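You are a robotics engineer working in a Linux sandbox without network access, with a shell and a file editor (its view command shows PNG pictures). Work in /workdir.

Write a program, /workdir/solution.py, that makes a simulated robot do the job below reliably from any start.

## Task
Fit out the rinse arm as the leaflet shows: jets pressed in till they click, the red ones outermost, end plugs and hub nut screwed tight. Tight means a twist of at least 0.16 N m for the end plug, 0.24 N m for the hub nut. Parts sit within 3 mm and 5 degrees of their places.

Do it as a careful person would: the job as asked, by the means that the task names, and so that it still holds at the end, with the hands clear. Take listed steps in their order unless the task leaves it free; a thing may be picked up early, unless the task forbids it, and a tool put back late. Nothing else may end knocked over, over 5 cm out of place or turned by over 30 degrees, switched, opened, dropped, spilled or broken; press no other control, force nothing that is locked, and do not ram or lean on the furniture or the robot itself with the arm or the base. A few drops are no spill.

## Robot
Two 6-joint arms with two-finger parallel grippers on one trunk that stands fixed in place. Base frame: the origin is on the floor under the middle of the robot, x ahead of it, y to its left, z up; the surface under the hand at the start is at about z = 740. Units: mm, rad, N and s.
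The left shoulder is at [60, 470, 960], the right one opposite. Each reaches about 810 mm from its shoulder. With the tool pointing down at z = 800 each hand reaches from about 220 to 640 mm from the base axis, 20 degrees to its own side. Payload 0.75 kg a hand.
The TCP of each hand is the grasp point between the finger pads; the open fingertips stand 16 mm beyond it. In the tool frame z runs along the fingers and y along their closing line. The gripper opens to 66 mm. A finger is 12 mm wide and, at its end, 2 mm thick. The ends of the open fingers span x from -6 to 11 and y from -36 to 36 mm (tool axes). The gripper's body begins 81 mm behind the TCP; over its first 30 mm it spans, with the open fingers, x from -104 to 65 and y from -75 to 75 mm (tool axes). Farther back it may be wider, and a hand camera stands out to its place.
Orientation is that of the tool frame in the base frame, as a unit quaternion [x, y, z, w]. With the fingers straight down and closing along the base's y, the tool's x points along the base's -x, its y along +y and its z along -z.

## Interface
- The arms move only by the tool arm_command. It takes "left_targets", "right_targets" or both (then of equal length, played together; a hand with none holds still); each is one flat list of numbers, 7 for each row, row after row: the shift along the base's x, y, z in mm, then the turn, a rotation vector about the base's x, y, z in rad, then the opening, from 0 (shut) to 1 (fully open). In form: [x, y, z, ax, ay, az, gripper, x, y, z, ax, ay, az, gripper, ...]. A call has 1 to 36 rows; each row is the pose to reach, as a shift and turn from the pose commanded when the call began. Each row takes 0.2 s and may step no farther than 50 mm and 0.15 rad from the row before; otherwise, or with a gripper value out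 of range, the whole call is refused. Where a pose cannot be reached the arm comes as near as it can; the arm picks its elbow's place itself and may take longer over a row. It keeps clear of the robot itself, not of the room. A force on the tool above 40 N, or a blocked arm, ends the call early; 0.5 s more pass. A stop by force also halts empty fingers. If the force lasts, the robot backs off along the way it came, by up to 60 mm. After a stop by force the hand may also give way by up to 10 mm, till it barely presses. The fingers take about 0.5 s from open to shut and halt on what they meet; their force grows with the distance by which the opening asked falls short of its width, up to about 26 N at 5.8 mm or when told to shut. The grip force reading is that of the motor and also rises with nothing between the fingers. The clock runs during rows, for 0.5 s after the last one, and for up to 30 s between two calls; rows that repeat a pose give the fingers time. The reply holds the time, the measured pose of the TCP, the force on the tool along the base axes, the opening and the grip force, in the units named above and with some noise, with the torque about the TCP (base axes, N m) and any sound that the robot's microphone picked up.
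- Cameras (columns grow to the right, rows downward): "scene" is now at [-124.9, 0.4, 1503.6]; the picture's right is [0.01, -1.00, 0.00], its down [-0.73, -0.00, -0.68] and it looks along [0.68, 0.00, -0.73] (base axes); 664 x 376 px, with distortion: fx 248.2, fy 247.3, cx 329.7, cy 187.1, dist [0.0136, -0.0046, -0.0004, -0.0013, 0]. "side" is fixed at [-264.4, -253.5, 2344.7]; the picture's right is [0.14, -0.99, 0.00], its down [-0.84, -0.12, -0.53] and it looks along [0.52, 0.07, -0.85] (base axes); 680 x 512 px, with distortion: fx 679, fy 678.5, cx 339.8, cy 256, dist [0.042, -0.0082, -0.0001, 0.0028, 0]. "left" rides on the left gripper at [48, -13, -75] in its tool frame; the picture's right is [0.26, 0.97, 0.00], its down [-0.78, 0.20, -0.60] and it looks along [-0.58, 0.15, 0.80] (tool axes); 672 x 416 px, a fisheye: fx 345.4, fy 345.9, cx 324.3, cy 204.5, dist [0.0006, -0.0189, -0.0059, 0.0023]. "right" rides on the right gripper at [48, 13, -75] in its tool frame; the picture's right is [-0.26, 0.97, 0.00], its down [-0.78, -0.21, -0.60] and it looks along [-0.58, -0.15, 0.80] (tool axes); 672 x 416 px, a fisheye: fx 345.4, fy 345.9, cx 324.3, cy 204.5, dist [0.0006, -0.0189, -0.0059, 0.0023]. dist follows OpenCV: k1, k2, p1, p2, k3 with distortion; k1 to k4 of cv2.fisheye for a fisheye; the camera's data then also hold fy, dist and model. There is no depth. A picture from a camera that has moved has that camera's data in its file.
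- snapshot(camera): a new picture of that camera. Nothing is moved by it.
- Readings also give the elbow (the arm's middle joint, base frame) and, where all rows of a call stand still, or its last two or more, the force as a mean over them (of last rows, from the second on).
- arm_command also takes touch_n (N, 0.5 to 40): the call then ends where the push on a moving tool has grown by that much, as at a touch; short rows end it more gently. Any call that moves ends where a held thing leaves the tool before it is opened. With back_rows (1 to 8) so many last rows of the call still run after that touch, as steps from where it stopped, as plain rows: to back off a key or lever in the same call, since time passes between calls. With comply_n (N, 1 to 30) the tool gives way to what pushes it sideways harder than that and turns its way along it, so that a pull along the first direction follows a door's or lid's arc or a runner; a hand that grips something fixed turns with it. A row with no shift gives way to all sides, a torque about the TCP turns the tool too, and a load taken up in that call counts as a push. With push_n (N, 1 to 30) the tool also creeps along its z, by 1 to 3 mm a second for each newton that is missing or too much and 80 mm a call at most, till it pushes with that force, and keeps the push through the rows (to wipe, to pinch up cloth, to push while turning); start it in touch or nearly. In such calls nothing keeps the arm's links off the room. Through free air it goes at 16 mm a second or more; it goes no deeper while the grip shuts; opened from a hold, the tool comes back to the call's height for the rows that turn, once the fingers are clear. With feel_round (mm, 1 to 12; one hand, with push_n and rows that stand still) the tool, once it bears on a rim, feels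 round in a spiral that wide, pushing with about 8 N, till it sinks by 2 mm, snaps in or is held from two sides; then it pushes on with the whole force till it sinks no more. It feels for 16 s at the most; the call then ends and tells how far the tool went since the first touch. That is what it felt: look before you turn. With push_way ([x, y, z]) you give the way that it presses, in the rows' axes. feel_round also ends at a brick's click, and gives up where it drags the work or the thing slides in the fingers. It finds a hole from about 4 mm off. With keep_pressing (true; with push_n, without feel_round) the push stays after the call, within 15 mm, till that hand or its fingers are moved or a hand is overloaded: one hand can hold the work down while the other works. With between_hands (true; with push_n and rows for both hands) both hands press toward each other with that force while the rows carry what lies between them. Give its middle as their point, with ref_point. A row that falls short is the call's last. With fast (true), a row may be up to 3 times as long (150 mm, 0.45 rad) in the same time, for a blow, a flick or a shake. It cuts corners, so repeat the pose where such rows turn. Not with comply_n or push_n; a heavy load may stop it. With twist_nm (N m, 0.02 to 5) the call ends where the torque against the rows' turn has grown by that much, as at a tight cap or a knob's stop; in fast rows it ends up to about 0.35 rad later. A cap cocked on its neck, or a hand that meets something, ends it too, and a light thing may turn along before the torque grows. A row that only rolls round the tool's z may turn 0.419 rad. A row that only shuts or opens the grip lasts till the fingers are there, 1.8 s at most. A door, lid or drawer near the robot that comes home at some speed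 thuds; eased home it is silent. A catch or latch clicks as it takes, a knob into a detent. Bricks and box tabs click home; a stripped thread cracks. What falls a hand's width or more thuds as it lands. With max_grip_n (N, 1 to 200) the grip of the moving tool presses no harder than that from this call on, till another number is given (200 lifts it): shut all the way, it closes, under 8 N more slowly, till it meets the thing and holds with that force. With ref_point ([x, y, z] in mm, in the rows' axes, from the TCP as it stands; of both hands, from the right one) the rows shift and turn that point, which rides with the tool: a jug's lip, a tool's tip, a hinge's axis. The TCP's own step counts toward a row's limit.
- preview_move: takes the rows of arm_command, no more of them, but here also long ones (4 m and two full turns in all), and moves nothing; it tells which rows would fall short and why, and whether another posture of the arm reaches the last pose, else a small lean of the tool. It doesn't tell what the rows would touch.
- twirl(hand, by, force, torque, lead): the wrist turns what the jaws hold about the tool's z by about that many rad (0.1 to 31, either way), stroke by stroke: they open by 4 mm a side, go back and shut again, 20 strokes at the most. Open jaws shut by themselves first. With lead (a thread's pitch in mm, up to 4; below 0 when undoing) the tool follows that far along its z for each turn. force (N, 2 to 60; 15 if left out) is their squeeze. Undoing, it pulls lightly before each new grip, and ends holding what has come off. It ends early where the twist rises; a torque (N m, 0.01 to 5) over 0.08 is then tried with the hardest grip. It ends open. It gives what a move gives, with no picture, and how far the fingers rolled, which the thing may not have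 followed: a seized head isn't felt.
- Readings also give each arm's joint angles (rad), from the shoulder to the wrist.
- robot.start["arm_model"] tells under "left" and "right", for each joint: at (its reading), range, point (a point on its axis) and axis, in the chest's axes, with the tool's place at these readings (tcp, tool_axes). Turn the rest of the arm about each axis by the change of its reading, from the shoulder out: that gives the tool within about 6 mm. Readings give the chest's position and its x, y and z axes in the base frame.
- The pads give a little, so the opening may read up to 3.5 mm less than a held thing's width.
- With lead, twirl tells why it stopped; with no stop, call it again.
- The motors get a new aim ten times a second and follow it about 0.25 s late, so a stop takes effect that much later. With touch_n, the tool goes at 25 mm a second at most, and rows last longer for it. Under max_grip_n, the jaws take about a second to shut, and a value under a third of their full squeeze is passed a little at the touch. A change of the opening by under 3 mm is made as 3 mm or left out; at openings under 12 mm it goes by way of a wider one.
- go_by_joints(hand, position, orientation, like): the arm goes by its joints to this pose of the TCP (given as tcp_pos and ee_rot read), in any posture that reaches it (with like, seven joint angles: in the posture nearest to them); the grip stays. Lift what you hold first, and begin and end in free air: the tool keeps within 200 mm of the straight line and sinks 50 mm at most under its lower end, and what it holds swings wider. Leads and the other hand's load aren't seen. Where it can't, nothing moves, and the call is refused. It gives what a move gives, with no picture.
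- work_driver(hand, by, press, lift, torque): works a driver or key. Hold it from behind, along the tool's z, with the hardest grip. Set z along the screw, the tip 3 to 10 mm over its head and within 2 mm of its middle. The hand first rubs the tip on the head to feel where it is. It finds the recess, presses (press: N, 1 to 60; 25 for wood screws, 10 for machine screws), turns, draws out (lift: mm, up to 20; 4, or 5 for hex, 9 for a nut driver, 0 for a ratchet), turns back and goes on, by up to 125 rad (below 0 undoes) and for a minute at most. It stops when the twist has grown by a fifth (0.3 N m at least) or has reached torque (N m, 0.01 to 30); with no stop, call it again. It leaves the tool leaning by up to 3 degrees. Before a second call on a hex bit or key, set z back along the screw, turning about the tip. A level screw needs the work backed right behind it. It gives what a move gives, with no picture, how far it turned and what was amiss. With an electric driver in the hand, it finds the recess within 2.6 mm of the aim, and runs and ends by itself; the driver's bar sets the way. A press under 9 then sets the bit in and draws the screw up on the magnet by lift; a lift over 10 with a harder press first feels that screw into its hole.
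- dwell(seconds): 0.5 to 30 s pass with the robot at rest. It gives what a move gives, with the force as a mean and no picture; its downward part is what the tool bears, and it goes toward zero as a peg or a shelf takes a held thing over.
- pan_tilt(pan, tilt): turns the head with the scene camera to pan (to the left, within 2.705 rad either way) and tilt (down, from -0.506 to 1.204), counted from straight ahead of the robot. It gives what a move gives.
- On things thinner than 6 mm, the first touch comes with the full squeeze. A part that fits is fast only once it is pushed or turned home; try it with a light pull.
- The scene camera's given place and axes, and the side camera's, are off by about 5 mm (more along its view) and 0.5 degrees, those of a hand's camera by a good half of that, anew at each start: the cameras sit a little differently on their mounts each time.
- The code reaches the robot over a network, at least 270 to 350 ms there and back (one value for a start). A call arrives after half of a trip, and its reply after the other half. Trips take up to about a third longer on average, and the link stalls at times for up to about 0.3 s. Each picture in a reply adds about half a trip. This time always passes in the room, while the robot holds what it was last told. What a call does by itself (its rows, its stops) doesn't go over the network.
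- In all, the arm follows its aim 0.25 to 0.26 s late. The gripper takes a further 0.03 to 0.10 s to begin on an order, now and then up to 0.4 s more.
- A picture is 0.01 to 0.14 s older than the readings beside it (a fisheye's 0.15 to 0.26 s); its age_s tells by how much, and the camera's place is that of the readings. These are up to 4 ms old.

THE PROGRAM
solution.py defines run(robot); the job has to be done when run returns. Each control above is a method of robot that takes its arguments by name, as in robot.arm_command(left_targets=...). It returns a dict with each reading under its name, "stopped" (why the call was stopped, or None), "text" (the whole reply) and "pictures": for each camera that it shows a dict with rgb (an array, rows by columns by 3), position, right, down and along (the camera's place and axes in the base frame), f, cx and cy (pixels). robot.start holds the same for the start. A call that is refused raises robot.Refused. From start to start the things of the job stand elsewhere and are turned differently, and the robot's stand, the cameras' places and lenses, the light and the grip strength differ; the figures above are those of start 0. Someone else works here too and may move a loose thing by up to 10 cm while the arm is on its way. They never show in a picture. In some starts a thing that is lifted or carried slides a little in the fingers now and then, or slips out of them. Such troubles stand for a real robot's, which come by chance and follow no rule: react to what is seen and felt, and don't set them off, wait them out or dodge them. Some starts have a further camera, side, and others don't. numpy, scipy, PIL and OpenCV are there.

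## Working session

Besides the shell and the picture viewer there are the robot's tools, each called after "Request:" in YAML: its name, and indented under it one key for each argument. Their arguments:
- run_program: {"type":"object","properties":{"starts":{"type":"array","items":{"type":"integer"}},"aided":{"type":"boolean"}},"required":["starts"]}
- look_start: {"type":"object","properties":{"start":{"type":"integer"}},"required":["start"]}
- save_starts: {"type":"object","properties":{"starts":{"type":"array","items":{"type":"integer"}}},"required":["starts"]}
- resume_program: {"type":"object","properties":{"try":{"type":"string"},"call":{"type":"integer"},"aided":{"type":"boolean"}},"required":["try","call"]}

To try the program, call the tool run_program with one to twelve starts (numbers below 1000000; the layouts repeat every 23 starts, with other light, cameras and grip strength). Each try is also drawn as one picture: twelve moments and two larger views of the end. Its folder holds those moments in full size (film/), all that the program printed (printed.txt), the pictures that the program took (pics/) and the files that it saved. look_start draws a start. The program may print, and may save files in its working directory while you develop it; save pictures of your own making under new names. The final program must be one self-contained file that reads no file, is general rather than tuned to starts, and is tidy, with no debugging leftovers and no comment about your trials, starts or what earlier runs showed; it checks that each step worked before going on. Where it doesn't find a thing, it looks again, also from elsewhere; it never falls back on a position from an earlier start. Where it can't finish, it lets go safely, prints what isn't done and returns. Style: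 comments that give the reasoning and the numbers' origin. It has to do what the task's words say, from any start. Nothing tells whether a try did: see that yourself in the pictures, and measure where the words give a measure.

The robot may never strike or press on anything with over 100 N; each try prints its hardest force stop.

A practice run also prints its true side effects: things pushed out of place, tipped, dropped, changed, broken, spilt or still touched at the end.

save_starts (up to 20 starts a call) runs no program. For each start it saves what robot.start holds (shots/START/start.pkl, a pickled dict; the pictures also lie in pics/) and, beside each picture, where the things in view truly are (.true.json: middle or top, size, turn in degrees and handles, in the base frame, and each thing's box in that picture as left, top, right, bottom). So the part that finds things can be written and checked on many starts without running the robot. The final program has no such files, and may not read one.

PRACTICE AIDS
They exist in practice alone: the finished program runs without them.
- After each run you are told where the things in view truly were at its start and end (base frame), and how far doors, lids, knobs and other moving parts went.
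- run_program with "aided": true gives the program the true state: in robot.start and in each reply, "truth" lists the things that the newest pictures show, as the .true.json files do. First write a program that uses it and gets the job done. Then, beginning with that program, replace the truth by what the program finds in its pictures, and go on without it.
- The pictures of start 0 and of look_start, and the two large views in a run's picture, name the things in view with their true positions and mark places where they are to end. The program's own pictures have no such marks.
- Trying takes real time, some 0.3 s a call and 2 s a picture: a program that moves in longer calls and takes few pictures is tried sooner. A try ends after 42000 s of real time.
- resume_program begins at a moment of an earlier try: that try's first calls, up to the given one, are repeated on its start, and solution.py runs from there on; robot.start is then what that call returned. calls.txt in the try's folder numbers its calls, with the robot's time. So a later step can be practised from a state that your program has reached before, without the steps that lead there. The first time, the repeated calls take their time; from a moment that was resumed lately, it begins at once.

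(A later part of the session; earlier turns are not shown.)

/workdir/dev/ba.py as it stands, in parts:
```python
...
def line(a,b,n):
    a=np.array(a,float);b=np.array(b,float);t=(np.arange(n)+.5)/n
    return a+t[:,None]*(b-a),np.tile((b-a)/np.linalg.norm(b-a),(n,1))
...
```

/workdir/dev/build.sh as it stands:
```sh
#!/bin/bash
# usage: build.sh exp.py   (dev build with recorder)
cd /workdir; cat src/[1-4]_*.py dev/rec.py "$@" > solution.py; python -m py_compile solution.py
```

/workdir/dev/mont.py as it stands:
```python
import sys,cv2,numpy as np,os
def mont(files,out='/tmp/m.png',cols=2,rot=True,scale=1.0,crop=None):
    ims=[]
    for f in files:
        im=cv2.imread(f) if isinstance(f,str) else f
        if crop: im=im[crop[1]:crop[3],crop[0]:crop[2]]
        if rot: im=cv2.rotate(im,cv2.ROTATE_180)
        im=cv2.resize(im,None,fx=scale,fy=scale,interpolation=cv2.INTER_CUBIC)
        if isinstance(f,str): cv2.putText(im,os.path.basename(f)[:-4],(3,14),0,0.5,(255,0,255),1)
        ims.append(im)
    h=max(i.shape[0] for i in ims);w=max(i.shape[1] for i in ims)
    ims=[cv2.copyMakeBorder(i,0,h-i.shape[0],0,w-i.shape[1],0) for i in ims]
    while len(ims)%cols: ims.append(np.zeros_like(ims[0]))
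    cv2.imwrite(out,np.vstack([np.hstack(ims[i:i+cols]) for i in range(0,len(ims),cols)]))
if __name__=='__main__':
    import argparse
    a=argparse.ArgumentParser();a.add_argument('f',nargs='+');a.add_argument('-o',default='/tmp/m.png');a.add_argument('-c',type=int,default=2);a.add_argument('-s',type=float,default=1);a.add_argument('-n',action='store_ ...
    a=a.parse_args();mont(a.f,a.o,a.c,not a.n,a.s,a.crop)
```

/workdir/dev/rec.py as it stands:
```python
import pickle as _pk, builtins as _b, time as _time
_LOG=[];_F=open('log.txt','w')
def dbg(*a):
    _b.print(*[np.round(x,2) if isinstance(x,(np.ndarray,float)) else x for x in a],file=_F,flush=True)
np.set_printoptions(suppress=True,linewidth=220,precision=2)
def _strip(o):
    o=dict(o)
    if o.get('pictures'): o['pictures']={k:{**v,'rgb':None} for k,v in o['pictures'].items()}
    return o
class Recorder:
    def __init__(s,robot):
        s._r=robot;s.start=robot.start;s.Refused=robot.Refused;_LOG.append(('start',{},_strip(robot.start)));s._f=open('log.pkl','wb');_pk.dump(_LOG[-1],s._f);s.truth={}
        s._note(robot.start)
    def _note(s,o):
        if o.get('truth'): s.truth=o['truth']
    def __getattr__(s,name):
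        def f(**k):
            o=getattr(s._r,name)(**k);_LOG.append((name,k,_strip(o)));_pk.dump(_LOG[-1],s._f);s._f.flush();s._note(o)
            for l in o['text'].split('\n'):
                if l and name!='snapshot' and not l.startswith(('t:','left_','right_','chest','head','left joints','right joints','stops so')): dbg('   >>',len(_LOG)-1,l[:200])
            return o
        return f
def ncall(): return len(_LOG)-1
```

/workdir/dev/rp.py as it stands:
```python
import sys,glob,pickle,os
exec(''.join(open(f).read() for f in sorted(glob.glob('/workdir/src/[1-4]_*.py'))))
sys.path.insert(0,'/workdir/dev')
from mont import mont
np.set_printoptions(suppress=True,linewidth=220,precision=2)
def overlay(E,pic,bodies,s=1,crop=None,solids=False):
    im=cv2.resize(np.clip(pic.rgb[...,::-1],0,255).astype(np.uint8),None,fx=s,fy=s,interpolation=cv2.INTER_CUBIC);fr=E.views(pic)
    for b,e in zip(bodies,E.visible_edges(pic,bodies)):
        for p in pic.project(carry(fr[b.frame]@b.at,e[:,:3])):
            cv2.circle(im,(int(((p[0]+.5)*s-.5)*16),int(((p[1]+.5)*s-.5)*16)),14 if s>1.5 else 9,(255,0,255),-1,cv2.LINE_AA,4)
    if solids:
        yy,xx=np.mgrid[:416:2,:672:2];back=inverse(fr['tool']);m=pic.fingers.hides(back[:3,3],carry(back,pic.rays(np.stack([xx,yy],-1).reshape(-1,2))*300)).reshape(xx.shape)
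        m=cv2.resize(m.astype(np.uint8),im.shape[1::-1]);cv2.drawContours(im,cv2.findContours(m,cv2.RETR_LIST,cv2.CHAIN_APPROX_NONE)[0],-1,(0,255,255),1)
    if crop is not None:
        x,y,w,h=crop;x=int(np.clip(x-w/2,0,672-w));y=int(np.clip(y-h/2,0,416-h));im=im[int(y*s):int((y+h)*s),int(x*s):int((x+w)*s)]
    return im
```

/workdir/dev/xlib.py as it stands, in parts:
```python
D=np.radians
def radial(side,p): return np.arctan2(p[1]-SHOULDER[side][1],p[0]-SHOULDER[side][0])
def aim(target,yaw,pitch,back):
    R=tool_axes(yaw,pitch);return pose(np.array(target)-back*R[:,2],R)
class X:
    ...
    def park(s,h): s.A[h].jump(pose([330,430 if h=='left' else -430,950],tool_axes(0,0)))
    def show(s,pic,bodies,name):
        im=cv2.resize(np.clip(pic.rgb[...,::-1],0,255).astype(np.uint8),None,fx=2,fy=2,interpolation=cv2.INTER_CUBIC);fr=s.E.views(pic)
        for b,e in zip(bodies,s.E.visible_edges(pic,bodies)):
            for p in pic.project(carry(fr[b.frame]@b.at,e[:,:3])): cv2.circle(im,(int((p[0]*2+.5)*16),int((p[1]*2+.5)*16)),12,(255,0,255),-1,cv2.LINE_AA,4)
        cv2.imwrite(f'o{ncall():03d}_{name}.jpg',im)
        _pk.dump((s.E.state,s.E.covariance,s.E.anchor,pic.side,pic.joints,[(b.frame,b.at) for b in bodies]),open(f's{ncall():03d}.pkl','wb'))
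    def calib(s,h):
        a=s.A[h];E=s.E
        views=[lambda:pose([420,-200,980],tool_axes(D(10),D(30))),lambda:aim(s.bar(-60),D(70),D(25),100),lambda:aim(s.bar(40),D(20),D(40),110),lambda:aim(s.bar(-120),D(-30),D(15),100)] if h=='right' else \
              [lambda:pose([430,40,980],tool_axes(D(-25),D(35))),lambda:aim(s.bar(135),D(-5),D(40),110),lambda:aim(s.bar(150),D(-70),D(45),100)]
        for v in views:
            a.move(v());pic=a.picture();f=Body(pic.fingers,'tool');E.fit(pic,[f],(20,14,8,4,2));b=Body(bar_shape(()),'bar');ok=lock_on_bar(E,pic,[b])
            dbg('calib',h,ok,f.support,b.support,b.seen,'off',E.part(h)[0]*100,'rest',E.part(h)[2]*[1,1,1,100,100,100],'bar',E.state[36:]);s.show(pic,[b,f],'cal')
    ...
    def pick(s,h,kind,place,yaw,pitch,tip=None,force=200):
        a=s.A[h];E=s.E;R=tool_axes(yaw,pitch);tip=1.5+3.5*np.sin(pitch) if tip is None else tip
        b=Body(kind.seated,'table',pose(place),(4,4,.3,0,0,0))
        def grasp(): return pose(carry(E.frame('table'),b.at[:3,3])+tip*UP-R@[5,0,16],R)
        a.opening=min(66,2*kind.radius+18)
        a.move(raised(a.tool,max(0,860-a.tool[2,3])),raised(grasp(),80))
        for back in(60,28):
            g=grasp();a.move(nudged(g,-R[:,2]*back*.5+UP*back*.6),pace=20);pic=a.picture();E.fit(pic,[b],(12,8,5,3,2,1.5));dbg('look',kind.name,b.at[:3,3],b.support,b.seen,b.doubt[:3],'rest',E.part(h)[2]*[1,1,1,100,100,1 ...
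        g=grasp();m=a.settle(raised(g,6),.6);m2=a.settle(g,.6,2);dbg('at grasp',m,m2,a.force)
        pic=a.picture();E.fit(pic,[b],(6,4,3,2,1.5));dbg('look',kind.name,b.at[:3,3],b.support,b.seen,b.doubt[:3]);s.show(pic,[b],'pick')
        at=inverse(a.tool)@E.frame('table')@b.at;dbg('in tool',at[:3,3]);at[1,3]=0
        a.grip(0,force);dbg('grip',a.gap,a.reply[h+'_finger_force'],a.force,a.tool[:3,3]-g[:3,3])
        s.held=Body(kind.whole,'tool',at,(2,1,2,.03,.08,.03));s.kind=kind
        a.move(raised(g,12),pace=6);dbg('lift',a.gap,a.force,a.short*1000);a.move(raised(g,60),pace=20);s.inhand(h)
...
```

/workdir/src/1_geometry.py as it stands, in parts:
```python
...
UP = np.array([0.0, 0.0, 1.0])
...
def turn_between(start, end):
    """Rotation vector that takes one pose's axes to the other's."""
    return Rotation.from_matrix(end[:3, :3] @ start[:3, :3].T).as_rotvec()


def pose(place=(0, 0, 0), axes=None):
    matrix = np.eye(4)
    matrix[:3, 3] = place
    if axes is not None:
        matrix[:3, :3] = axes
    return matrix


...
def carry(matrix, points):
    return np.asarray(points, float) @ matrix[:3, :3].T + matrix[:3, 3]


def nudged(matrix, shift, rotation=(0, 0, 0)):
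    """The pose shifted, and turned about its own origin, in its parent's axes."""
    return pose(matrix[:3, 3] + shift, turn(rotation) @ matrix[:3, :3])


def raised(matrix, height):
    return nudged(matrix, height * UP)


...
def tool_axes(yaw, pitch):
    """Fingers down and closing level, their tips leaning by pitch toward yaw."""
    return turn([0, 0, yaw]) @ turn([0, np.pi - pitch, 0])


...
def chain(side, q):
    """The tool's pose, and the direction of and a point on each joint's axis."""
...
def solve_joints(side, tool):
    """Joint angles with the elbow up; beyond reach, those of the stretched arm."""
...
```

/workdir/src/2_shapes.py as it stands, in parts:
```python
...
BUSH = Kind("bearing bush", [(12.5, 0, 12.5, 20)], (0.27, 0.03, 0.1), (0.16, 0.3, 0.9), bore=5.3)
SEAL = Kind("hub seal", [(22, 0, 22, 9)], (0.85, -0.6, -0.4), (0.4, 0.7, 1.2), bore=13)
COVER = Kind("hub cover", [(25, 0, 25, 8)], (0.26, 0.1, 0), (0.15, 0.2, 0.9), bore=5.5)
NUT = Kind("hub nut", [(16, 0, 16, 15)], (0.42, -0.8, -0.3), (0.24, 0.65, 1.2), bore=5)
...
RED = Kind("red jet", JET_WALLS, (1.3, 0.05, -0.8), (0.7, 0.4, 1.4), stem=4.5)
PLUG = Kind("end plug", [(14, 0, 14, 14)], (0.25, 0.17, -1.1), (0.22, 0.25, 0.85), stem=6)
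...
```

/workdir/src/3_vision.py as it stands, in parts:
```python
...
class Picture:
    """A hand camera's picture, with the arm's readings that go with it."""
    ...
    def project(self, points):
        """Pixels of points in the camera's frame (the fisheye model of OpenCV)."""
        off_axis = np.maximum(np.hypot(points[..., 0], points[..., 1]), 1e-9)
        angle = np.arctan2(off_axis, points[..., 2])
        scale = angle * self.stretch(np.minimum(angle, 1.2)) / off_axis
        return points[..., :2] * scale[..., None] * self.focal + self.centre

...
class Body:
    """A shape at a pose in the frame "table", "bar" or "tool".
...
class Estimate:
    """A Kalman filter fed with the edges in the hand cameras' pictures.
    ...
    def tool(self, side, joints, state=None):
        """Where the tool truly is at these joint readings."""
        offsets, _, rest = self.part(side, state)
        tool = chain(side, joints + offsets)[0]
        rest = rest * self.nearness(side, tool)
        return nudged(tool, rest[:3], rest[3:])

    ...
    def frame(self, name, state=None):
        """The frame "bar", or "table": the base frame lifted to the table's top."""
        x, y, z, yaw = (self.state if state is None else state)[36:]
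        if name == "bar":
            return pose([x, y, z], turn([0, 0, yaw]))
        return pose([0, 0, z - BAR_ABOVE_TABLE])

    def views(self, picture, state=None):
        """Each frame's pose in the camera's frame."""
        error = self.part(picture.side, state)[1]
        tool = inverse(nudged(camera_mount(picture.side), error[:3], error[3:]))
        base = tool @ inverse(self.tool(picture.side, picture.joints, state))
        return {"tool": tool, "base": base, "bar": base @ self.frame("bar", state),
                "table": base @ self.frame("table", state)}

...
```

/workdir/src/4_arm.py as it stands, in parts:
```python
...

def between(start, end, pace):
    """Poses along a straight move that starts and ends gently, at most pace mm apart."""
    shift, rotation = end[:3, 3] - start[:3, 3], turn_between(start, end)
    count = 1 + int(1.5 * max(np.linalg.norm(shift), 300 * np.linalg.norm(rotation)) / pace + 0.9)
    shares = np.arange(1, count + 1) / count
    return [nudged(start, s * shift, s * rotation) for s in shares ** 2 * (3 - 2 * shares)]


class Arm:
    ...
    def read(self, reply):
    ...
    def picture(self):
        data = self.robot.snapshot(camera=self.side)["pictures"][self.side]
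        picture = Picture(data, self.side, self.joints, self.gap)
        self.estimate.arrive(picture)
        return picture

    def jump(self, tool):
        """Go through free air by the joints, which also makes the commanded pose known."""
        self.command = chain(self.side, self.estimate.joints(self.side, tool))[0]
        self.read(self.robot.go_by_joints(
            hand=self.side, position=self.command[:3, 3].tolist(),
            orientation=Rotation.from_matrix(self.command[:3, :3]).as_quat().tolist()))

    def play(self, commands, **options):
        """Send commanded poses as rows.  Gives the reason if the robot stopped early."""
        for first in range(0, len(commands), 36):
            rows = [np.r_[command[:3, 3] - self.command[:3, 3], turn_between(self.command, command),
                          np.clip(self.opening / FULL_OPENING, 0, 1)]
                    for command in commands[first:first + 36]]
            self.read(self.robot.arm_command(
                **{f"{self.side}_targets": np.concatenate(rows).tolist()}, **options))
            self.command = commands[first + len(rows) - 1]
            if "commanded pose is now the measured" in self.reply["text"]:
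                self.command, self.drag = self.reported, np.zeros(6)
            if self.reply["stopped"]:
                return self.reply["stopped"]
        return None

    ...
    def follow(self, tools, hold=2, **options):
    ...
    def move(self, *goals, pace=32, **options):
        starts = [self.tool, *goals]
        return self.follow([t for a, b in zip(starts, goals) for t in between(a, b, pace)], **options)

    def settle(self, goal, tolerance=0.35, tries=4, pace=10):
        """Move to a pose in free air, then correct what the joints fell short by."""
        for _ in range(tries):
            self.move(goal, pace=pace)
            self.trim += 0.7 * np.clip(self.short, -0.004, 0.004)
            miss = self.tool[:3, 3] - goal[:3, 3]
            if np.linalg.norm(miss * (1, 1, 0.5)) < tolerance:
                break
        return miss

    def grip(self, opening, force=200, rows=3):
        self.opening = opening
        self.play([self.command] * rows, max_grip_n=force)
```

```bash
cd /workdir/runs/008_start0; cat log.txt; python ../../dev/mont.py $(ls o*.jpg | sed -n '5,12p') --crop 400 60 1000 560 -c 4 -s .7
```

```text
calib right True 1.0 0.94 941.27 off [ 0.03 -0.13 -0.11 -1.6  -0.63 -0.23] rest [-0.   -0.   -0.01 -0.   -0.02 -0.  ] bar [ 585.6  -152.7   774.11    0.01]
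calib right True 0.99 0.88 1066.97 off [ 0.05  0.35 -0.54 -2.06 -0.39  0.68] rest [-0.29  0.11 -0.21  0.15 -0.01 -0.04] bar [ 587.85 -153.88  774.2     0.  ]
calib right True 0.96 0.99 1485.97 off [ 0.04  0.33 -0.36 -1.98 -0.51  0.82] rest [-0.08 -0.37 -0.19  0.1   0.05  0.04] bar [ 587.66 -153.8   773.76   -0.  ]
calib right True 1.0 0.88 560.09 off [ 0.04  0.29 -0.28 -2.09 -0.52  0.95] rest [ 0.2  -0.43  0.17 -0.11  0.01  0.11] bar [ 587.49 -153.95  773.64   -0.  ]
look blue jet [ 399.84 -238.75   15.89] 0.76 367.12 [2.67 3.2  0.3 ] rest [-0.07 -0.09  1.16 -0.04  0.06  0.02]
look blue jet [ 399.98 -238.69   15.92] 0.53 461.77 [2.12 2.43 0.29] rest [-0.08 -0.09  0.97 -0.08  0.04  0.02]
at grasp [0.04 0.47 0.05] [1.05 0.49 1.  ] [-2.2 -0.1  8.3]
look blue jet [ 400.78 -238.15   15.93] 0.46 554.35 [1.82 2.05 0.27]
in tool [ 6.36  0.14 19.42]
grip 16.4 26.5 [ 1.  -0.1  9.9] [ 1.43 -0.34  1.02]
lift 16.4 [ 1.5  0.5 -7.8] [ 2.83 -1.53 -0.11 -5.24 -0.7   4.99]
23 held [ 6.91 -0.4  18.77] axis [1.94 4.83] sup [np.float64(0.35)] [487] doubt [0.25 0.13 0.45 0.82 0.62 1.6 ] gap 16.4 c [ 396.99 -239.16  816.4 ] true ([395.0, -240.0, 818.0], 1) rest [-0.1  -0.11  0.86 -0.07  0.03  0.02]
25 held [ 7.23 -0.18 17.24] axis [-1.78 -0.42] sup [np.float64(0.31), np.float64(0.93)] [520, 1583] doubt [0.26 0.13 0.49 0.84 0.64 1.59] gap 16.4 c [ 584.8  -244.3   798.35] true ([584.0, -245.0, 801.0], 5) rest [ 0.03 -0.13 -0.27  0.11 -0.14 -0.07]
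settle [ 0.19 -0.23 -0.23]
28 held [10.24  0.95 13.66] axis [4.58 2.71] sup [np.float64(0.39), np.float64(0.9)] [546, 1347] doubt [0.18 0.1  0.39 0.81 0.55 1.56] gap 16.4 c [ 581.75 -245.04  789.28] true ([585.0, -245.0, 790.0], 4) rest [ 0.04 -0.09 -0.27  0.12 -0.19 -0.07]
settle [-0.05 -0.02  0.13] [-3.8 -2.6  4.8]
31 7 [0.26 0.09 2.65] [-10.7  -4.3   7.2] [-0.04  0.19  0.03]
32 5 [1.15 0.7  4.26] [-9.8 -5.1  9.3] [-0.07  0.32  0.  ]
33 3 [2.11 0.4  5.61] [-8.4 -3.6 10.4] [ 0.02 -0.15 -0.04]
34 1 [2.49 0.78 7.55] [-8.4 -4.8 10.6] [-0.08 -0.22  0.02]
35 held [ 8.35 -0.15 15.53] axis [0.44 1.09] sup [np.float64(0.32), np.float64(0.87)] [504, 1563] doubt [0.26 0.15 0.47 0.94 0.7  1.52] gap 16.4 c [ 590.63 -243.41  784.06] true ([591.0, -244.0, 787.0], 4) rest [-0.1  -0.11 -0.13  0.14 -0.2  -0.06]
36 press 4 None d [4.71 0.44 7.68] [ 0.1  -1.13  0.34] F [-0.4 -0.6 16.5] [-0.03 -0.29 -0.05] gap 16.4
37 press 8 None d [4.76 0.5  7.65] [-0.09 -1.34  0.91] F [ 3.   1.  23.5] [-0.09  0.04  0.07] gap 16.4
38 press 12 None d [ 0.87 -0.75  2.05] [-0.64 -0.29  1.01] F [ 1.7  0.1 19.1] [-0.33 -0.23 -0.17] gap 17.5
39 press 16 None d [ 0.41 -1.06  0.96] [-1.4  -0.57  1.87] F [ 0.6 -0.3 33.7] [-0.08 -0.29 -0.02] gap 16.4
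   >> 40 stopped in row 6 (right hand): the force on the tool passed its limit at 42 N (the readings are from after the stop); the commanded pose is now the measured one
40 press 20 stopped in row 6 (right hand): the force on the tool passed its limit at 42 N (the readings are from after the stop); the commanded pose is now the measured one d [ 0.81 -0.42  1.66] [-1.42 -0.77  2.26] F [ 4.4  1.7 -0.5] [-0.12  0.22  0.09] gap 16.4
41 held [ 7.99 -0.3  12.39] axis [-6.42  2.53] sup [np.float64(0.19), np.float64(0.9)] [531, 1236] doubt [0.31 0.18 0.51 1.07 0.78 1.56] gap 16.4 c [ 585.07 -245.65  780.77] true ([587.0, -246.0, 786.0], 21) rest [-0.04 -0.07 -0.05  0.22 -0.21 -0.11]
```

View /tmp/m.png

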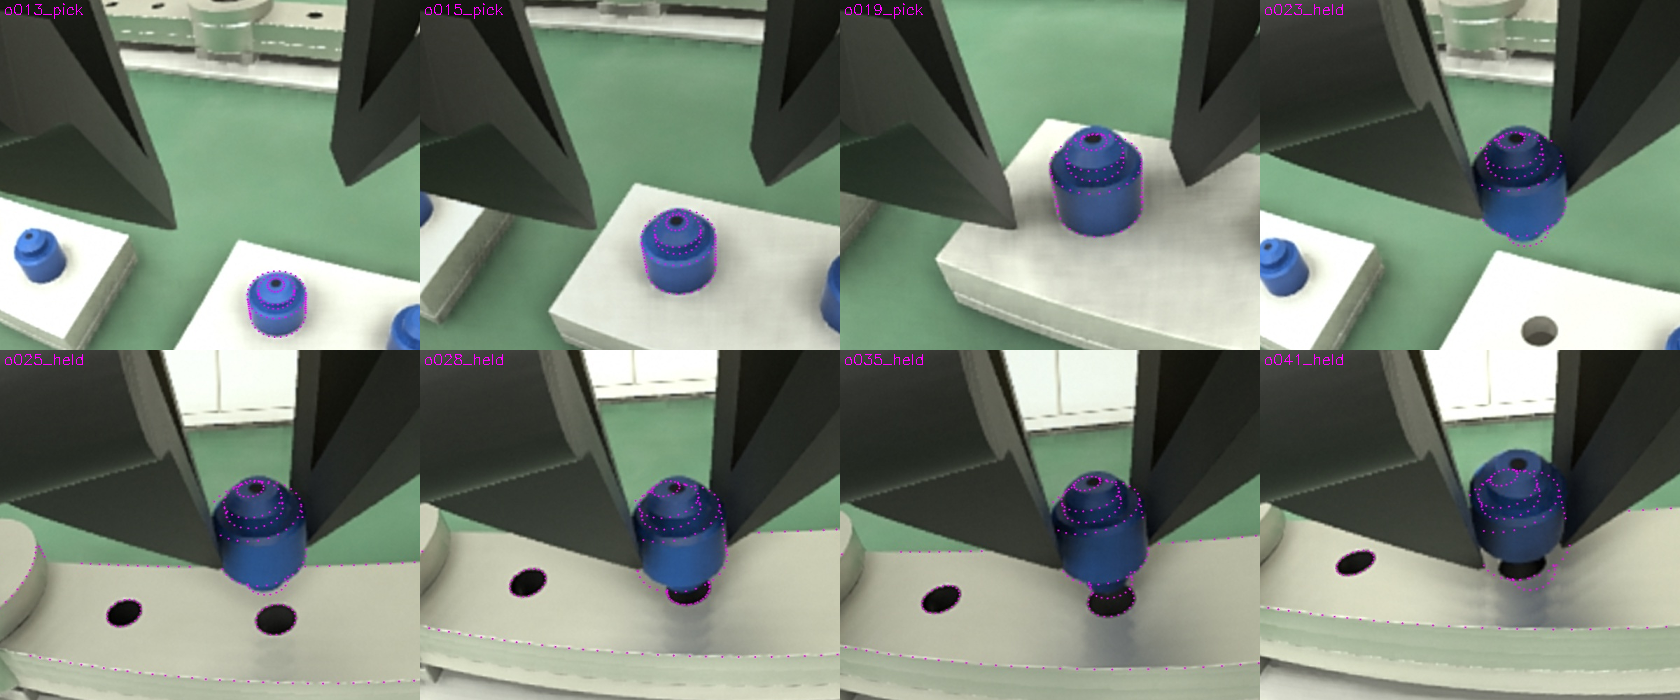

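```bash
cd /workdir/dev; cat > e2.py <<'E'
def run(robot):
    s=X(robot);s.park('left');s.A['right'].jump(pose([420,-200,980],tool_axes(D(10),D(30))));s.calib('right');E=s.E
    def close(h,kind,place,pitches):
        a=s.A[h];yaw=radial(h,place);a.move(raised(a.tool,max(0,880-a.tool[2,3])))
        for i,p in enumerate(pitches):
            g=aim(carry(E.frame('table'),place)+UP*kind.height,yaw,D(p),14+2)
            a.move(*([raised(g,80)] if i==0 else []),raised(g,8),pace=25);pic=a.picture();s.show(pic,[Body(kind.seated,'table',pose(place))],kind.name.split()[0]+kind.name.split()[1])
    close('right',RED,[394,-329,16],(0,20,45));close('right',PLUG,[391,-384,16],(0,20,45));close('right',NUT,[599,-435,0],(10,25,45));close('right',COVER,[687,-425,0],(30,45))
    for kind,place,y in((RED,[394,-329,16],-95),(PLUG,[391,-384,16],95)):
        a=s.A['right'];s.pick('right',kind,place,radial('right',place),D(45))
        g=a.tool;a.move(raised(g,-48),pace=20);a.move(raised(g,-58),pace=3);a.grip(50);a.move(raised(g,40))
    s.park('right');s.calib('left')
    close('left',BUSH,[490,129,0],(0,20,45));close('left',SEAL,[687,166,0],(38,48))
E
./build.sh dev/xlib.py dev/e2.py
```

```text
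(no output)
```

Request:
run_program:
  starts: [0]
  aided: true

```text
start 0: the program crashed; ended at 60 s after 28 calls; force stops 0; side effects: none; picture: runs/009_start0/film.png
truly, at the start (base frame, mm): bearing bush middle [490.0, 129.0, 750.0], turned -87.0 degrees; hub seal middle [687.0, 166.0, 744.0], turned -125.0 degrees; hub cover middle [687.0, -425.0, 744.0], turned -95.0 degrees; red drive jet middle [386.0, -105.0, 760.0], turned -88.0 degrees; blue fan jet middle [384.0, -60.0, 760.0], turned -88.0 degrees; blue fan jet middle [388.0, -150.0, 760.0], turned -88.0 degrees; blue fan jet middle [396.0, -284.0, 760.0], turned -93.0 degrees; blue fan jet middle [398.0, -239.0, 760.0], turned -93.0 degrees; red drive jet middle [394.0, -329.0, 760.0], turned -93.0 degrees; end plug middle [382.0, -5.0, 759.0], turned -88.0 degrees; end plug middle [391.0, -384.0, 759.0], turned -93.0 degrees; hub nut middle [599.0, -435.0, 747.0], turned -127.0 degrees; left jet rack middle [385.0, -75.0, 748.0], turned -88.0 degrees; right jet rack middle [395.0, -314.0, 748.0], turned -93.0 degrees; rinse arm middle [585.0, -150.0, 785.0], turned -90.0 degrees
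truly, at the end (base frame, mm): bearing bush middle [490.0, 129.0, 750.0], turned -87.0 degrees; hub seal middle [687.0, 166.0, 744.0], turned -125.0 degrees; hub cover middle [687.0, -425.0, 744.0], turned -95.0 degrees; red drive jet middle [386.0, -105.0, 760.0], turned -88.0 degrees; blue fan jet middle [384.0, -60.0, 760.0], turned -88.0 degrees; blue fan jet middle [388.0, -150.0, 760.0], turned -88.0 degrees; blue fan jet middle [396.0, -284.0, 760.0], turned -93.0 degrees; blue fan jet middle [398.0, -239.0, 760.0], turned -93.0 degrees; red drive jet middle [394.0, -329.0, 760.0], turned -93.0 degrees; end plug middle [382.0, -5.0, 759.0], turned -88.0 degrees; end plug middle [391.0, -384.0, 759.0], turned -93.0 degrees; hub nut middle [599.0, -435.0, 747.0], turned -127.0 degrees; right jet rack middle [395.0, -314.0, 748.0], turned -93.0 degrees; rinse arm middle [585.0, -150.0, 785.0], turned -90.0 degrees; left jet rack middle [385.0, -75.0, 748.0], turned -88.0 degrees
Traceback (most recent call last):
  File "solution.py", line 837, in run
    close('right',RED,[394,-329,16],(0,20,45));close('right',PLUG,[391,-384,16],(0,20,45));close('right',NUT,[599,-435,0],(10,25,45));close('right',COVER,[687,-425,0],(30,45))
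                                                                                           ~~~~~^^^^^^^^^^^^^^^^^^^^^^^^^^^^^^^^^^^^^
  File "solution.py", line 836, in close
    a.move(*([raised(g,80)] if i==0 else []),raised(g,8),pace=25);pic=a.picture();s.show(pic,[Body(kind.seated,'table',pose(place))],kind.name.split()[0]+kind.name.split()[1])
    ~~~~~~^^^^^^^^^^^^^^^^^^^^^^^^^^^^^^^^^^^^^^^^^^^^^^^^^^^^^^^
  File "solution.py", line 738, in move
    return self.follow([t for a, b in zip(starts, goals) for t in between(a, b, pace)], **options)
           ~~~~~~~~~~~^^^^^^^^^^^^^^^^^^^^^^^^^^^^^^^^^^^^^^^^^^^^^^^^^^^^^^^^^^^^^^^^^^^^^^^^^^^^
  File "solution.py", line 732, in follow
    stopped = self.play(commands + commands[-1:] * hold, **options)
  File "solution.py", line 710, in play
    self.read(self.robot.arm_command(
              ~~~~~~~~~~~~~~~~~~~~~~^
  File "solution.py", line 772, in f
    o=getattr(s._r,name)(**k);_LOG.append((name,k,_strip(o)));_pk.dump(_LOG[-1],s._f);s._f.flush();s._note(o)
Refused: row 1 steps farther than a row can; nothing moved
```

```bash
cd /workdir/src
python - <<'E'
s=open('4_arm.py').read()
s=s.replace('''def between(start, end, pace):
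    """Poses along a straight move that starts and ends gently, at most pace mm apart."""
    shift, rotation = end[:3, 3] - start[:3, 3], turn_between(start, end)
    count = 1 + int(1.5 * max(np.linalg.norm(shift), 300 * np.linalg.norm(rotation)) / pace + 0.9)
    shares = np.arange(1, count + 1) / count
    return [nudged(start, s * shift, s * rotation) for s in shares ** 2 * (3 - 2 * shares)]
''','''def span(start, end):
    """Length of a move in mm; turns count as in a row's limits (50 mm or 0.15 rad)."""
    return max(np.linalg.norm(end[:3, 3] - start[:3, 3]),
               333 * np.linalg.norm(turn_between(start, end)))


def blend(start, end, share):
    return nudged(start, share * (end[:3, 3] - start[:3, 3]), share * turn_between(start, end))


def eased(length, pace):
    """Shares of a move that starts and ends gently, with at most pace mm to a row."""
    count = 1 + int(1.5 * length / pace + 0.9)
    shares = np.arange(1, count + 1) / count
    return shares ** 2 * (3 - 2 * shares)


def straight(start, end, pace):
    return [blend(start, end, share) for share in eased(span(start, end), pace)]


def swung(side, start, end, pace):
    """A move that is straight in the joints, so the wrist never passes its singularity.

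    It is lifted where it would sink under the straight line.
    """
    first, last = solve_joints(side, start), solve_joints(side, end)
    tools = []
    for share in eased(max(span(start, end), 200 * np.abs(last - first).max()), pace):
        tool = chain(side, first + share * (last - first))[0]
        height = start[2, 3] + share * (end[2, 3] - start[2, 3])
        tools.append(raised(tool, max(height - tool[2, 3], 0)))
    return tools
''')
s=s.replace('''        for first in range(0, len(commands), 36):
''','''        commands = [blend(a, b, share) for a, b in zip([self.command, *commands], commands)
                    for share in np.linspace(0, 1, 2 + int(span(a, b) / 48))[1:]]
        for first in range(0, len(commands), 36):
''')
s=s.replace("for t in between(a, b, pace)], **options)","for t in straight(a, b, pace)], **options)")
s=s.replace('''    def settle(self''','''    def travel(self, goal, level):
        """Up to a level that clears everything on the table, across, and down to goal."""
        start = self.tool
        up, over = (raised(tool, max(level - tool[2, 3], 0)) for tool in (start, goal))
        return self.follow(straight(start, up, 40) + swung(self.side, up, over, 40)
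                           + straight(over, goal, 30))

    def settle(self''')
open('4_arm.py','w').write(s)
E
cd ../dev
python - <<'E'
s=open('xlib.py').read()
s=s.replace("a.move(v());pic","a.travel(v(),860);pic")
s=s.replace("        a.move(raised(a.tool,max(0,860-a.tool[2,3])),raised(grasp(),80))\n","        a.travel(raised(grasp(),80),860)\n")
open('xlib.py','w').write(s)
E
cat > e2.py <<'E'
def run(robot):
    s=X(robot);s.park('left');s.A['right'].jump(pose([420,-200,980],tool_axes(D(10),D(30))));s.calib('right');E=s.E
    def close(h,kind,place,pitches,dy=0):
        a=s.A[h];yaw=radial(h,place)+D(dy)
        for i,p in enumerate(pitches):
            g=raised(aim(carry(E.frame('table'),place)+UP*kind.height,yaw,D(p),14+2),8)
            a.travel(g,860 if i==0 else g[2,3]+10);pic=a.picture();s.show(pic,[Body(kind.seated,'table',pose(place))],kind.name.split()[0]+kind.name.split()[1]);dbg(a.joints,a.short*1000)
    close('right',RED,[394,-329,16],(0,25,45),45);close('right',PLUG,[391,-384,16],(0,25,45),45);close('right',NUT,[599,-435,0],(10,25,45));close('right',COVER,[687,-425,0],(30,45))
    for kind,place,y in((RED,[394,-329,16],-95),(PLUG,[391,-384,16],95)):
        a=s.A['right'];s.pick('right',kind,place,radial('right',place)+D(50),D(45))
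        g=a.tool;a.move(raised(g,-48),pace=20);a.move(raised(g,-58),pace=3);a.grip(50);a.move(raised(g,40))
    s.park('right');s.calib('left')
    close('left',BUSH,[490,129,0],(0,20,45));close('left',SEAL,[687,166,0],(38,48))
E
./build.sh dev/xlib.py dev/e2.py
```

```text
(no output)
```

Request:
run_program:
  starts: [0]
  aided: true

```text
start 0: the program ran to its end; ended at 374 s after 111 calls; force stops 0; side effects: none; picture: runs/010_start0/film.png
truly, at the start (base frame, mm): bearing bush middle [490.0, 129.0, 750.0], turned -87.0 degrees; hub seal middle [687.0, 166.0, 744.0], turned -125.0 degrees; hub cover middle [687.0, -425.0, 744.0], turned -95.0 degrees; red drive jet middle [386.0, -105.0, 760.0], turned -88.0 degrees; blue fan jet middle [384.0, -60.0, 760.0], turned -88.0 degrees; blue fan jet middle [388.0, -150.0, 760.0], turned -88.0 degrees; blue fan jet middle [396.0, -284.0, 760.0], turned -93.0 degrees; blue fan jet middle [398.0, -239.0, 760.0], turned -93.0 degrees; red drive jet middle [394.0, -329.0, 760.0], turned -93.0 degrees; end plug middle [382.0, -5.0, 759.0], turned -88.0 degrees; end plug middle [391.0, -384.0, 759.0], turned -93.0 degrees; hub nut middle [599.0, -435.0, 747.0], turned -127.0 degrees; left jet rack middle [385.0, -75.0, 748.0], turned -88.0 degrees; right jet rack middle [395.0, -314.0, 748.0], turned -93.0 degrees; rinse arm middle [585.0, -150.0, 785.0], turned -90.0 degrees
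truly, at the end (base frame, mm): bearing bush middle [490.0, 129.0, 750.0], turned -87.0 degrees; hub seal middle [687.0, 166.0, 744.0], turned -125.0 degrees; hub cover middle [687.0, -425.0, 744.0], turned -95.0 degrees; red drive jet middle [386.0, -105.0, 760.0], turned -88.0 degrees; blue fan jet middle [384.0, -60.0, 760.0], turned -88.0 degrees; blue fan jet middle [388.0, -150.0, 760.0], turned -88.0 degrees; blue fan jet middle [389.0, -254.0, 760.0], turned -98.0 degrees; blue fan jet middle [395.0, -208.0, 760.0], turned -97.0 degrees; red drive jet middle [383.0, -298.0, 760.0], turned -109.0 degrees; end plug middle [382.0, -5.0, 759.0], turned -88.0 degrees; end plug middle [376.0, -353.0, 759.0], turned -112.0 degrees; hub nut middle [599.0, -435.0, 747.0], turned -127.0 degrees; right jet rack middle [385.0, -283.0, 748.0], turned -98.0 degrees; left jet rack middle [385.0, -75.0, 748.0], turned -88.0 degrees; rinse arm middle [585.0, -149.0, 785.0], turned -90.0 degrees; leaflet middle [846.0, -74.0, 873.0], turned -92.0 degrees
```

```bash
cd /workdir/runs/010_start0; grep -v '^\[' log.txt | cut -c1-200 | sed -n '5,40p'; ls o*.jpg | tr '\n' ' '; cat > ../../dev/rp2.py <<'E'
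from rp import *
def load(run):
    d=glob.glob(f'/workdir/runs/{run}*')[0];L=[];f=open(d+'/log.pkl','rb')
    while True:
        try:L.append(pickle.load(f))
        except EOFError:break
    files=sorted(p for p in glob.glob(d+'/pics/*.png') if not os.path.basename(p).startswith('000'));k=0
    for n,kw,o in L:
        if n=='snapshot': o['file']=files[k] if k<len(files) else None;k+=1
    return d,L
def rgb(o): return cv2.imread(o['file'])[...,::-1]
def state(d,L,i):
    st,cov,an,side,q,B=pickle.load(open(f'{d}/s{i:03d}.pkl','rb'));E=Estimate();E.state,E.covariance,E.anchor,E.bar_known=st,cov,an,True
    j=i
    while side+'_finger_gap' not in L[j][2]:j-=1
    return E,Picture({**L[i][2]['pictures'][side],'rgb':rgb(L[i][2])},side,q,L[j][2][side+'_finger_gap']),B
E
cd ../../dev; cat > z.py <<'E'
from rp2 import *
d,L=load(sys.argv[1]);out=[]
for i in map(int,sys.argv[2:]):
    E,pic,B=state(d,L,i);c=pic.project(carry(E.views(pic)[B[0][0]]@B[0][1],[0,0,6.]))
    im=overlay(E,pic,[],2.6,(*c,160,150));out.append((255*(im/255)**.7).astype(np.uint8))
mont(out,cols=4)
E
python z.py 010 13 15 17 19 21 23 25 27 29 31 33
```

```text
   >> 28 right hand out of reach, approached as far as the arm can: row 21 (row 21: joint 4, 6 at its end (1 is at the shoulder); short by 1.0 mm and 0.07 rad)
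   >> 30 right hand out of reach, approached as far as the arm can: row 4 (row 4: joint 6 at its end (1 is at the shoulder); short by 30.0 mm and 0.017 rad)
   >> 33 right hand out of reach, approached as far as the arm can: row 24 (row 24: joint 4 at its end (1 is at the shoulder); short by 5.0 mm and 0.035 rad)
   >> 35 right hand out of reach, approached as far as the arm can: row 2 (row 2: joint 4 at its end (1 is at the shoulder); short by 42.0 mm and 0.14 rad)
   >> 36 right hand out of reach, approached as far as the arm can: row 2 (row 2: joint 4 at its end (1 is at the shoulder); short by 6.0 mm and 0.07 rad)
   >> 37 right hand out of reach, approached as far as the arm can: row 33 (row 33: joint 4 at its end (1 is at the shoulder); short by 3.0 mm and 0.017 rad)
look red jet [ 394. -329.   16.] 0.0 0.0 [4.  4.  0.3] rest [ 0. -0.  0. -0.  0.  0.]
   >> 40 right hand out of reach, approached as far as the arm can: row 9 (row 9: joint 2 at its end (1 is at the shoulder); short by 12.0 mm and 0.07 rad)
look red jet [ 394. -329.   16.] 0.0 0.0 [4.  4.  0.3] rest [ 0. -0.  0. -0.  0.  0.]
   >> 43 right hand out of reach, approached as far as the arm can: row 1 (row 1: joint 2 at its end (1 is at the shoulder); short by 22.0 mm and 0.122 rad)
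   >> 45 right hand out of reach, approached as far as the arm can: row 9 (row 9: joint 4 at its end (1 is at the shoulder); short by 5.0 mm and 0.052 rad)
   >> 46 right hand out of reach, approached as far as the arm can: row 3 (row 3: joint 4 at its end (1 is at the shoulder); short by 4.0 mm and 0.035 rad)
at grasp [167.6  -78.43  52.31] [168.25 -79.37  52.45] [  5.9   0.9 -10. ]
look red jet [ 394. -329.   16.] 0.0 0.0 [4.  4.  0.3]
in tool [  71.08  139.54 -125.04]
grip 0.0 20.2 [ 5.8  0.9 -9.4] [167.99 -79.62  52.5 ]
lift 0.0 [ 6.8  1.5 -7.7] [ -132.74  -102.57   103.57  4551.72   -95.43 -5297.53]
64 held [  71.08    0.   -125.04] axis [-0.22  0.03] sup [np.float64(0.0)] [0] doubt [2.   1.   2.   1.71 4.56 1.71] gap 0.0 c [ 423.7  -455.43  876.97] true ([394.0, -329.0, 760.0], 0) rest [ 0. -0. 
   >> 66 right hand out of reach, approached as far as the arm can: row 1 (row 1: joint 2 at its end (1 is at the shoulder); short by 19.0 mm and 0.105 rad)
look end plug [ 391.07 -384.91   15.95] 0.67 286.98 [2.29 3.35 0.29] rest [-0.    0.06  0.54 -0.08  0.08  0.  ]
look end plug [ 392.39 -383.72   15.96] 0.58 334.71 [1.9  2.57 0.27] rest [-0.12  0.01  0.42  0.11 -0.02  0.01]
at grasp [ 17.67 -10.94  -4.42] [ 21.86 -10.27   1.44] [-2.2 -0.4  6.7]
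look end plug [ 392.09 -382.9    16.  ] 0.2 283.45 [1.67 2.2  0.26]
in tool [ 9.04 27.16 16.92]
grip 0.0 20.0 [-3.3  2.3  6.5] [20.02 -9.74 -0.2 ]
lift 0.0 [ 5.4 -2.2 -6.9] [  13.24  -35.54  -12.49 -178.97   12.98  169.51]
90 held [ 7.63 -0.45 15.76] axis [1.55 1.95] sup [np.float64(0.05)] [227] doubt [0.96 0.55 1.65 1.69 4.41 1.68] gap 0.0 c [ 406.15 -398.07  810.74] true ([392.0, -365.0, 759.0], 0) rest [-0.11 -0.    
   >> 92 right hand out of reach, approached as far as the arm can: row 1 (row 1: joint 6 at its end (1 is at the shoulder); short by 13.0 mm and 0.087 rad)
   >> 94 right hand out of reach, approached as far as the arm can: row 1 (row 1: joint 6 at its end (1 is at the shoulder); short by 15.0 mm and 0.087 rad)
calib left True 0.97 0.98 801.48 off [ 0.06  1.07 -0.69  2.46  0.84 -1.4 ] rest [ 0.07 -0.17  0.    0.05 -0.    0.05] bar [ 584.97 -149.53  772.87    0.  ]
calib left True 0.99 0.96 1163.58 off [-0.52  0.52 -0.25  3.23  1.83 -2.82] rest [ 0.23 -0.23  0.1   0.09 -0.09  0.04] bar [ 583.64 -147.2   773.03    0.01]
calib left True 1.0 0.89 670.67 off [-0.7   0.54 -0.44  3.17  2.43 -3.03] rest [-0.27 -0.39 -0.18 -0.14 -0.03  0.1 ] bar [ 583.34 -146.67  773.16    0.01]
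   >> 108 left hand out of reach, approached as far as the arm can: row 8 (row 8: joint 4, 6 at its end (1 is at the shoulder); short by 10.0 mm and 0.035 rad)
   >> 110 left hand out of reach, approached as far as the arm can: row 2 (row 2: joint 4, 6 at its end (1 is at the shoulder); short by 12.0 mm and 0.017 rad)
o004_cal.jpg o006_cal.jpg o008_cal.jpg o010_cal.jpg o012_redjet.jpg o014_redjet.jpg o016_redjet.jpg o018_endplug.jpg o020_endplug.jpg o022_endplug.jpg o024_hubnut.jpg o026_hubnut.jpg o029_hubnut.jpg o031_hubcover.jpg o034_hubcover.jpg o039_pick.jpg o042_pick.jpg o057_pick.jpg o064_held.jpg o077_pick.jpg o079_pick.jpg o086_pick.jpg o090_held.jpg o097_cal.jpg o099_cal.jpg o101_cal.jpg o103_bearingbush.jpg o105_bearingbush.jpg o107_bearingbush.jpg o109_hubseal.jpg o111_hubseal.jpg Traceback (most recent call last):
  File "/workdir/dev/z.py", line 4, in <module>
    E,pic,B=state(d,L,i);c=pic.project(carry(E.views(pic)[B[0][0]]@B[0][1],[0,0,6.]))
            ~~~~~^^^^^^^
  File "/workdir/dev/rp2.py", line 13, in state
    st,cov,an,side,q,B=pickle.load(open(f'{d}/s{i:03d}.pkl','rb'));E=Estimate();E.state,E.covariance,E.anchor,E.bar_known=st,cov,an,True
                                   ~~~~^^^^^^^^^^^^^^^^^^^^^^^^^^
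FileNotFoundError: [Errno 2] No such file or directory: '/workdir/runs/010_start0/s013.pkl'
```

View /tmp/m.png

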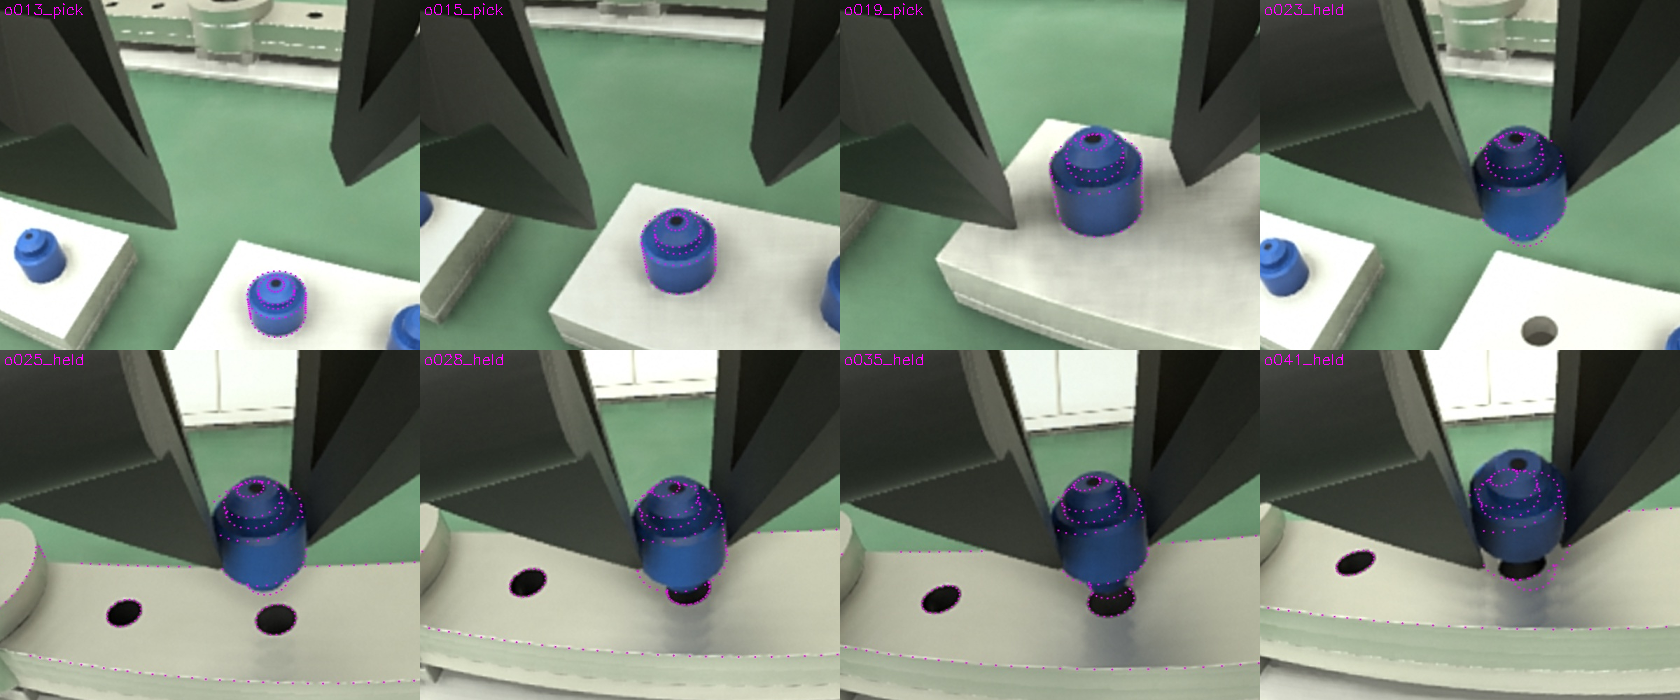

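```bash
cd /workdir/dev; python z.py 010 12 14 16 22 24 26 29 31 103 105 107 109
```

```text
(no output)
```

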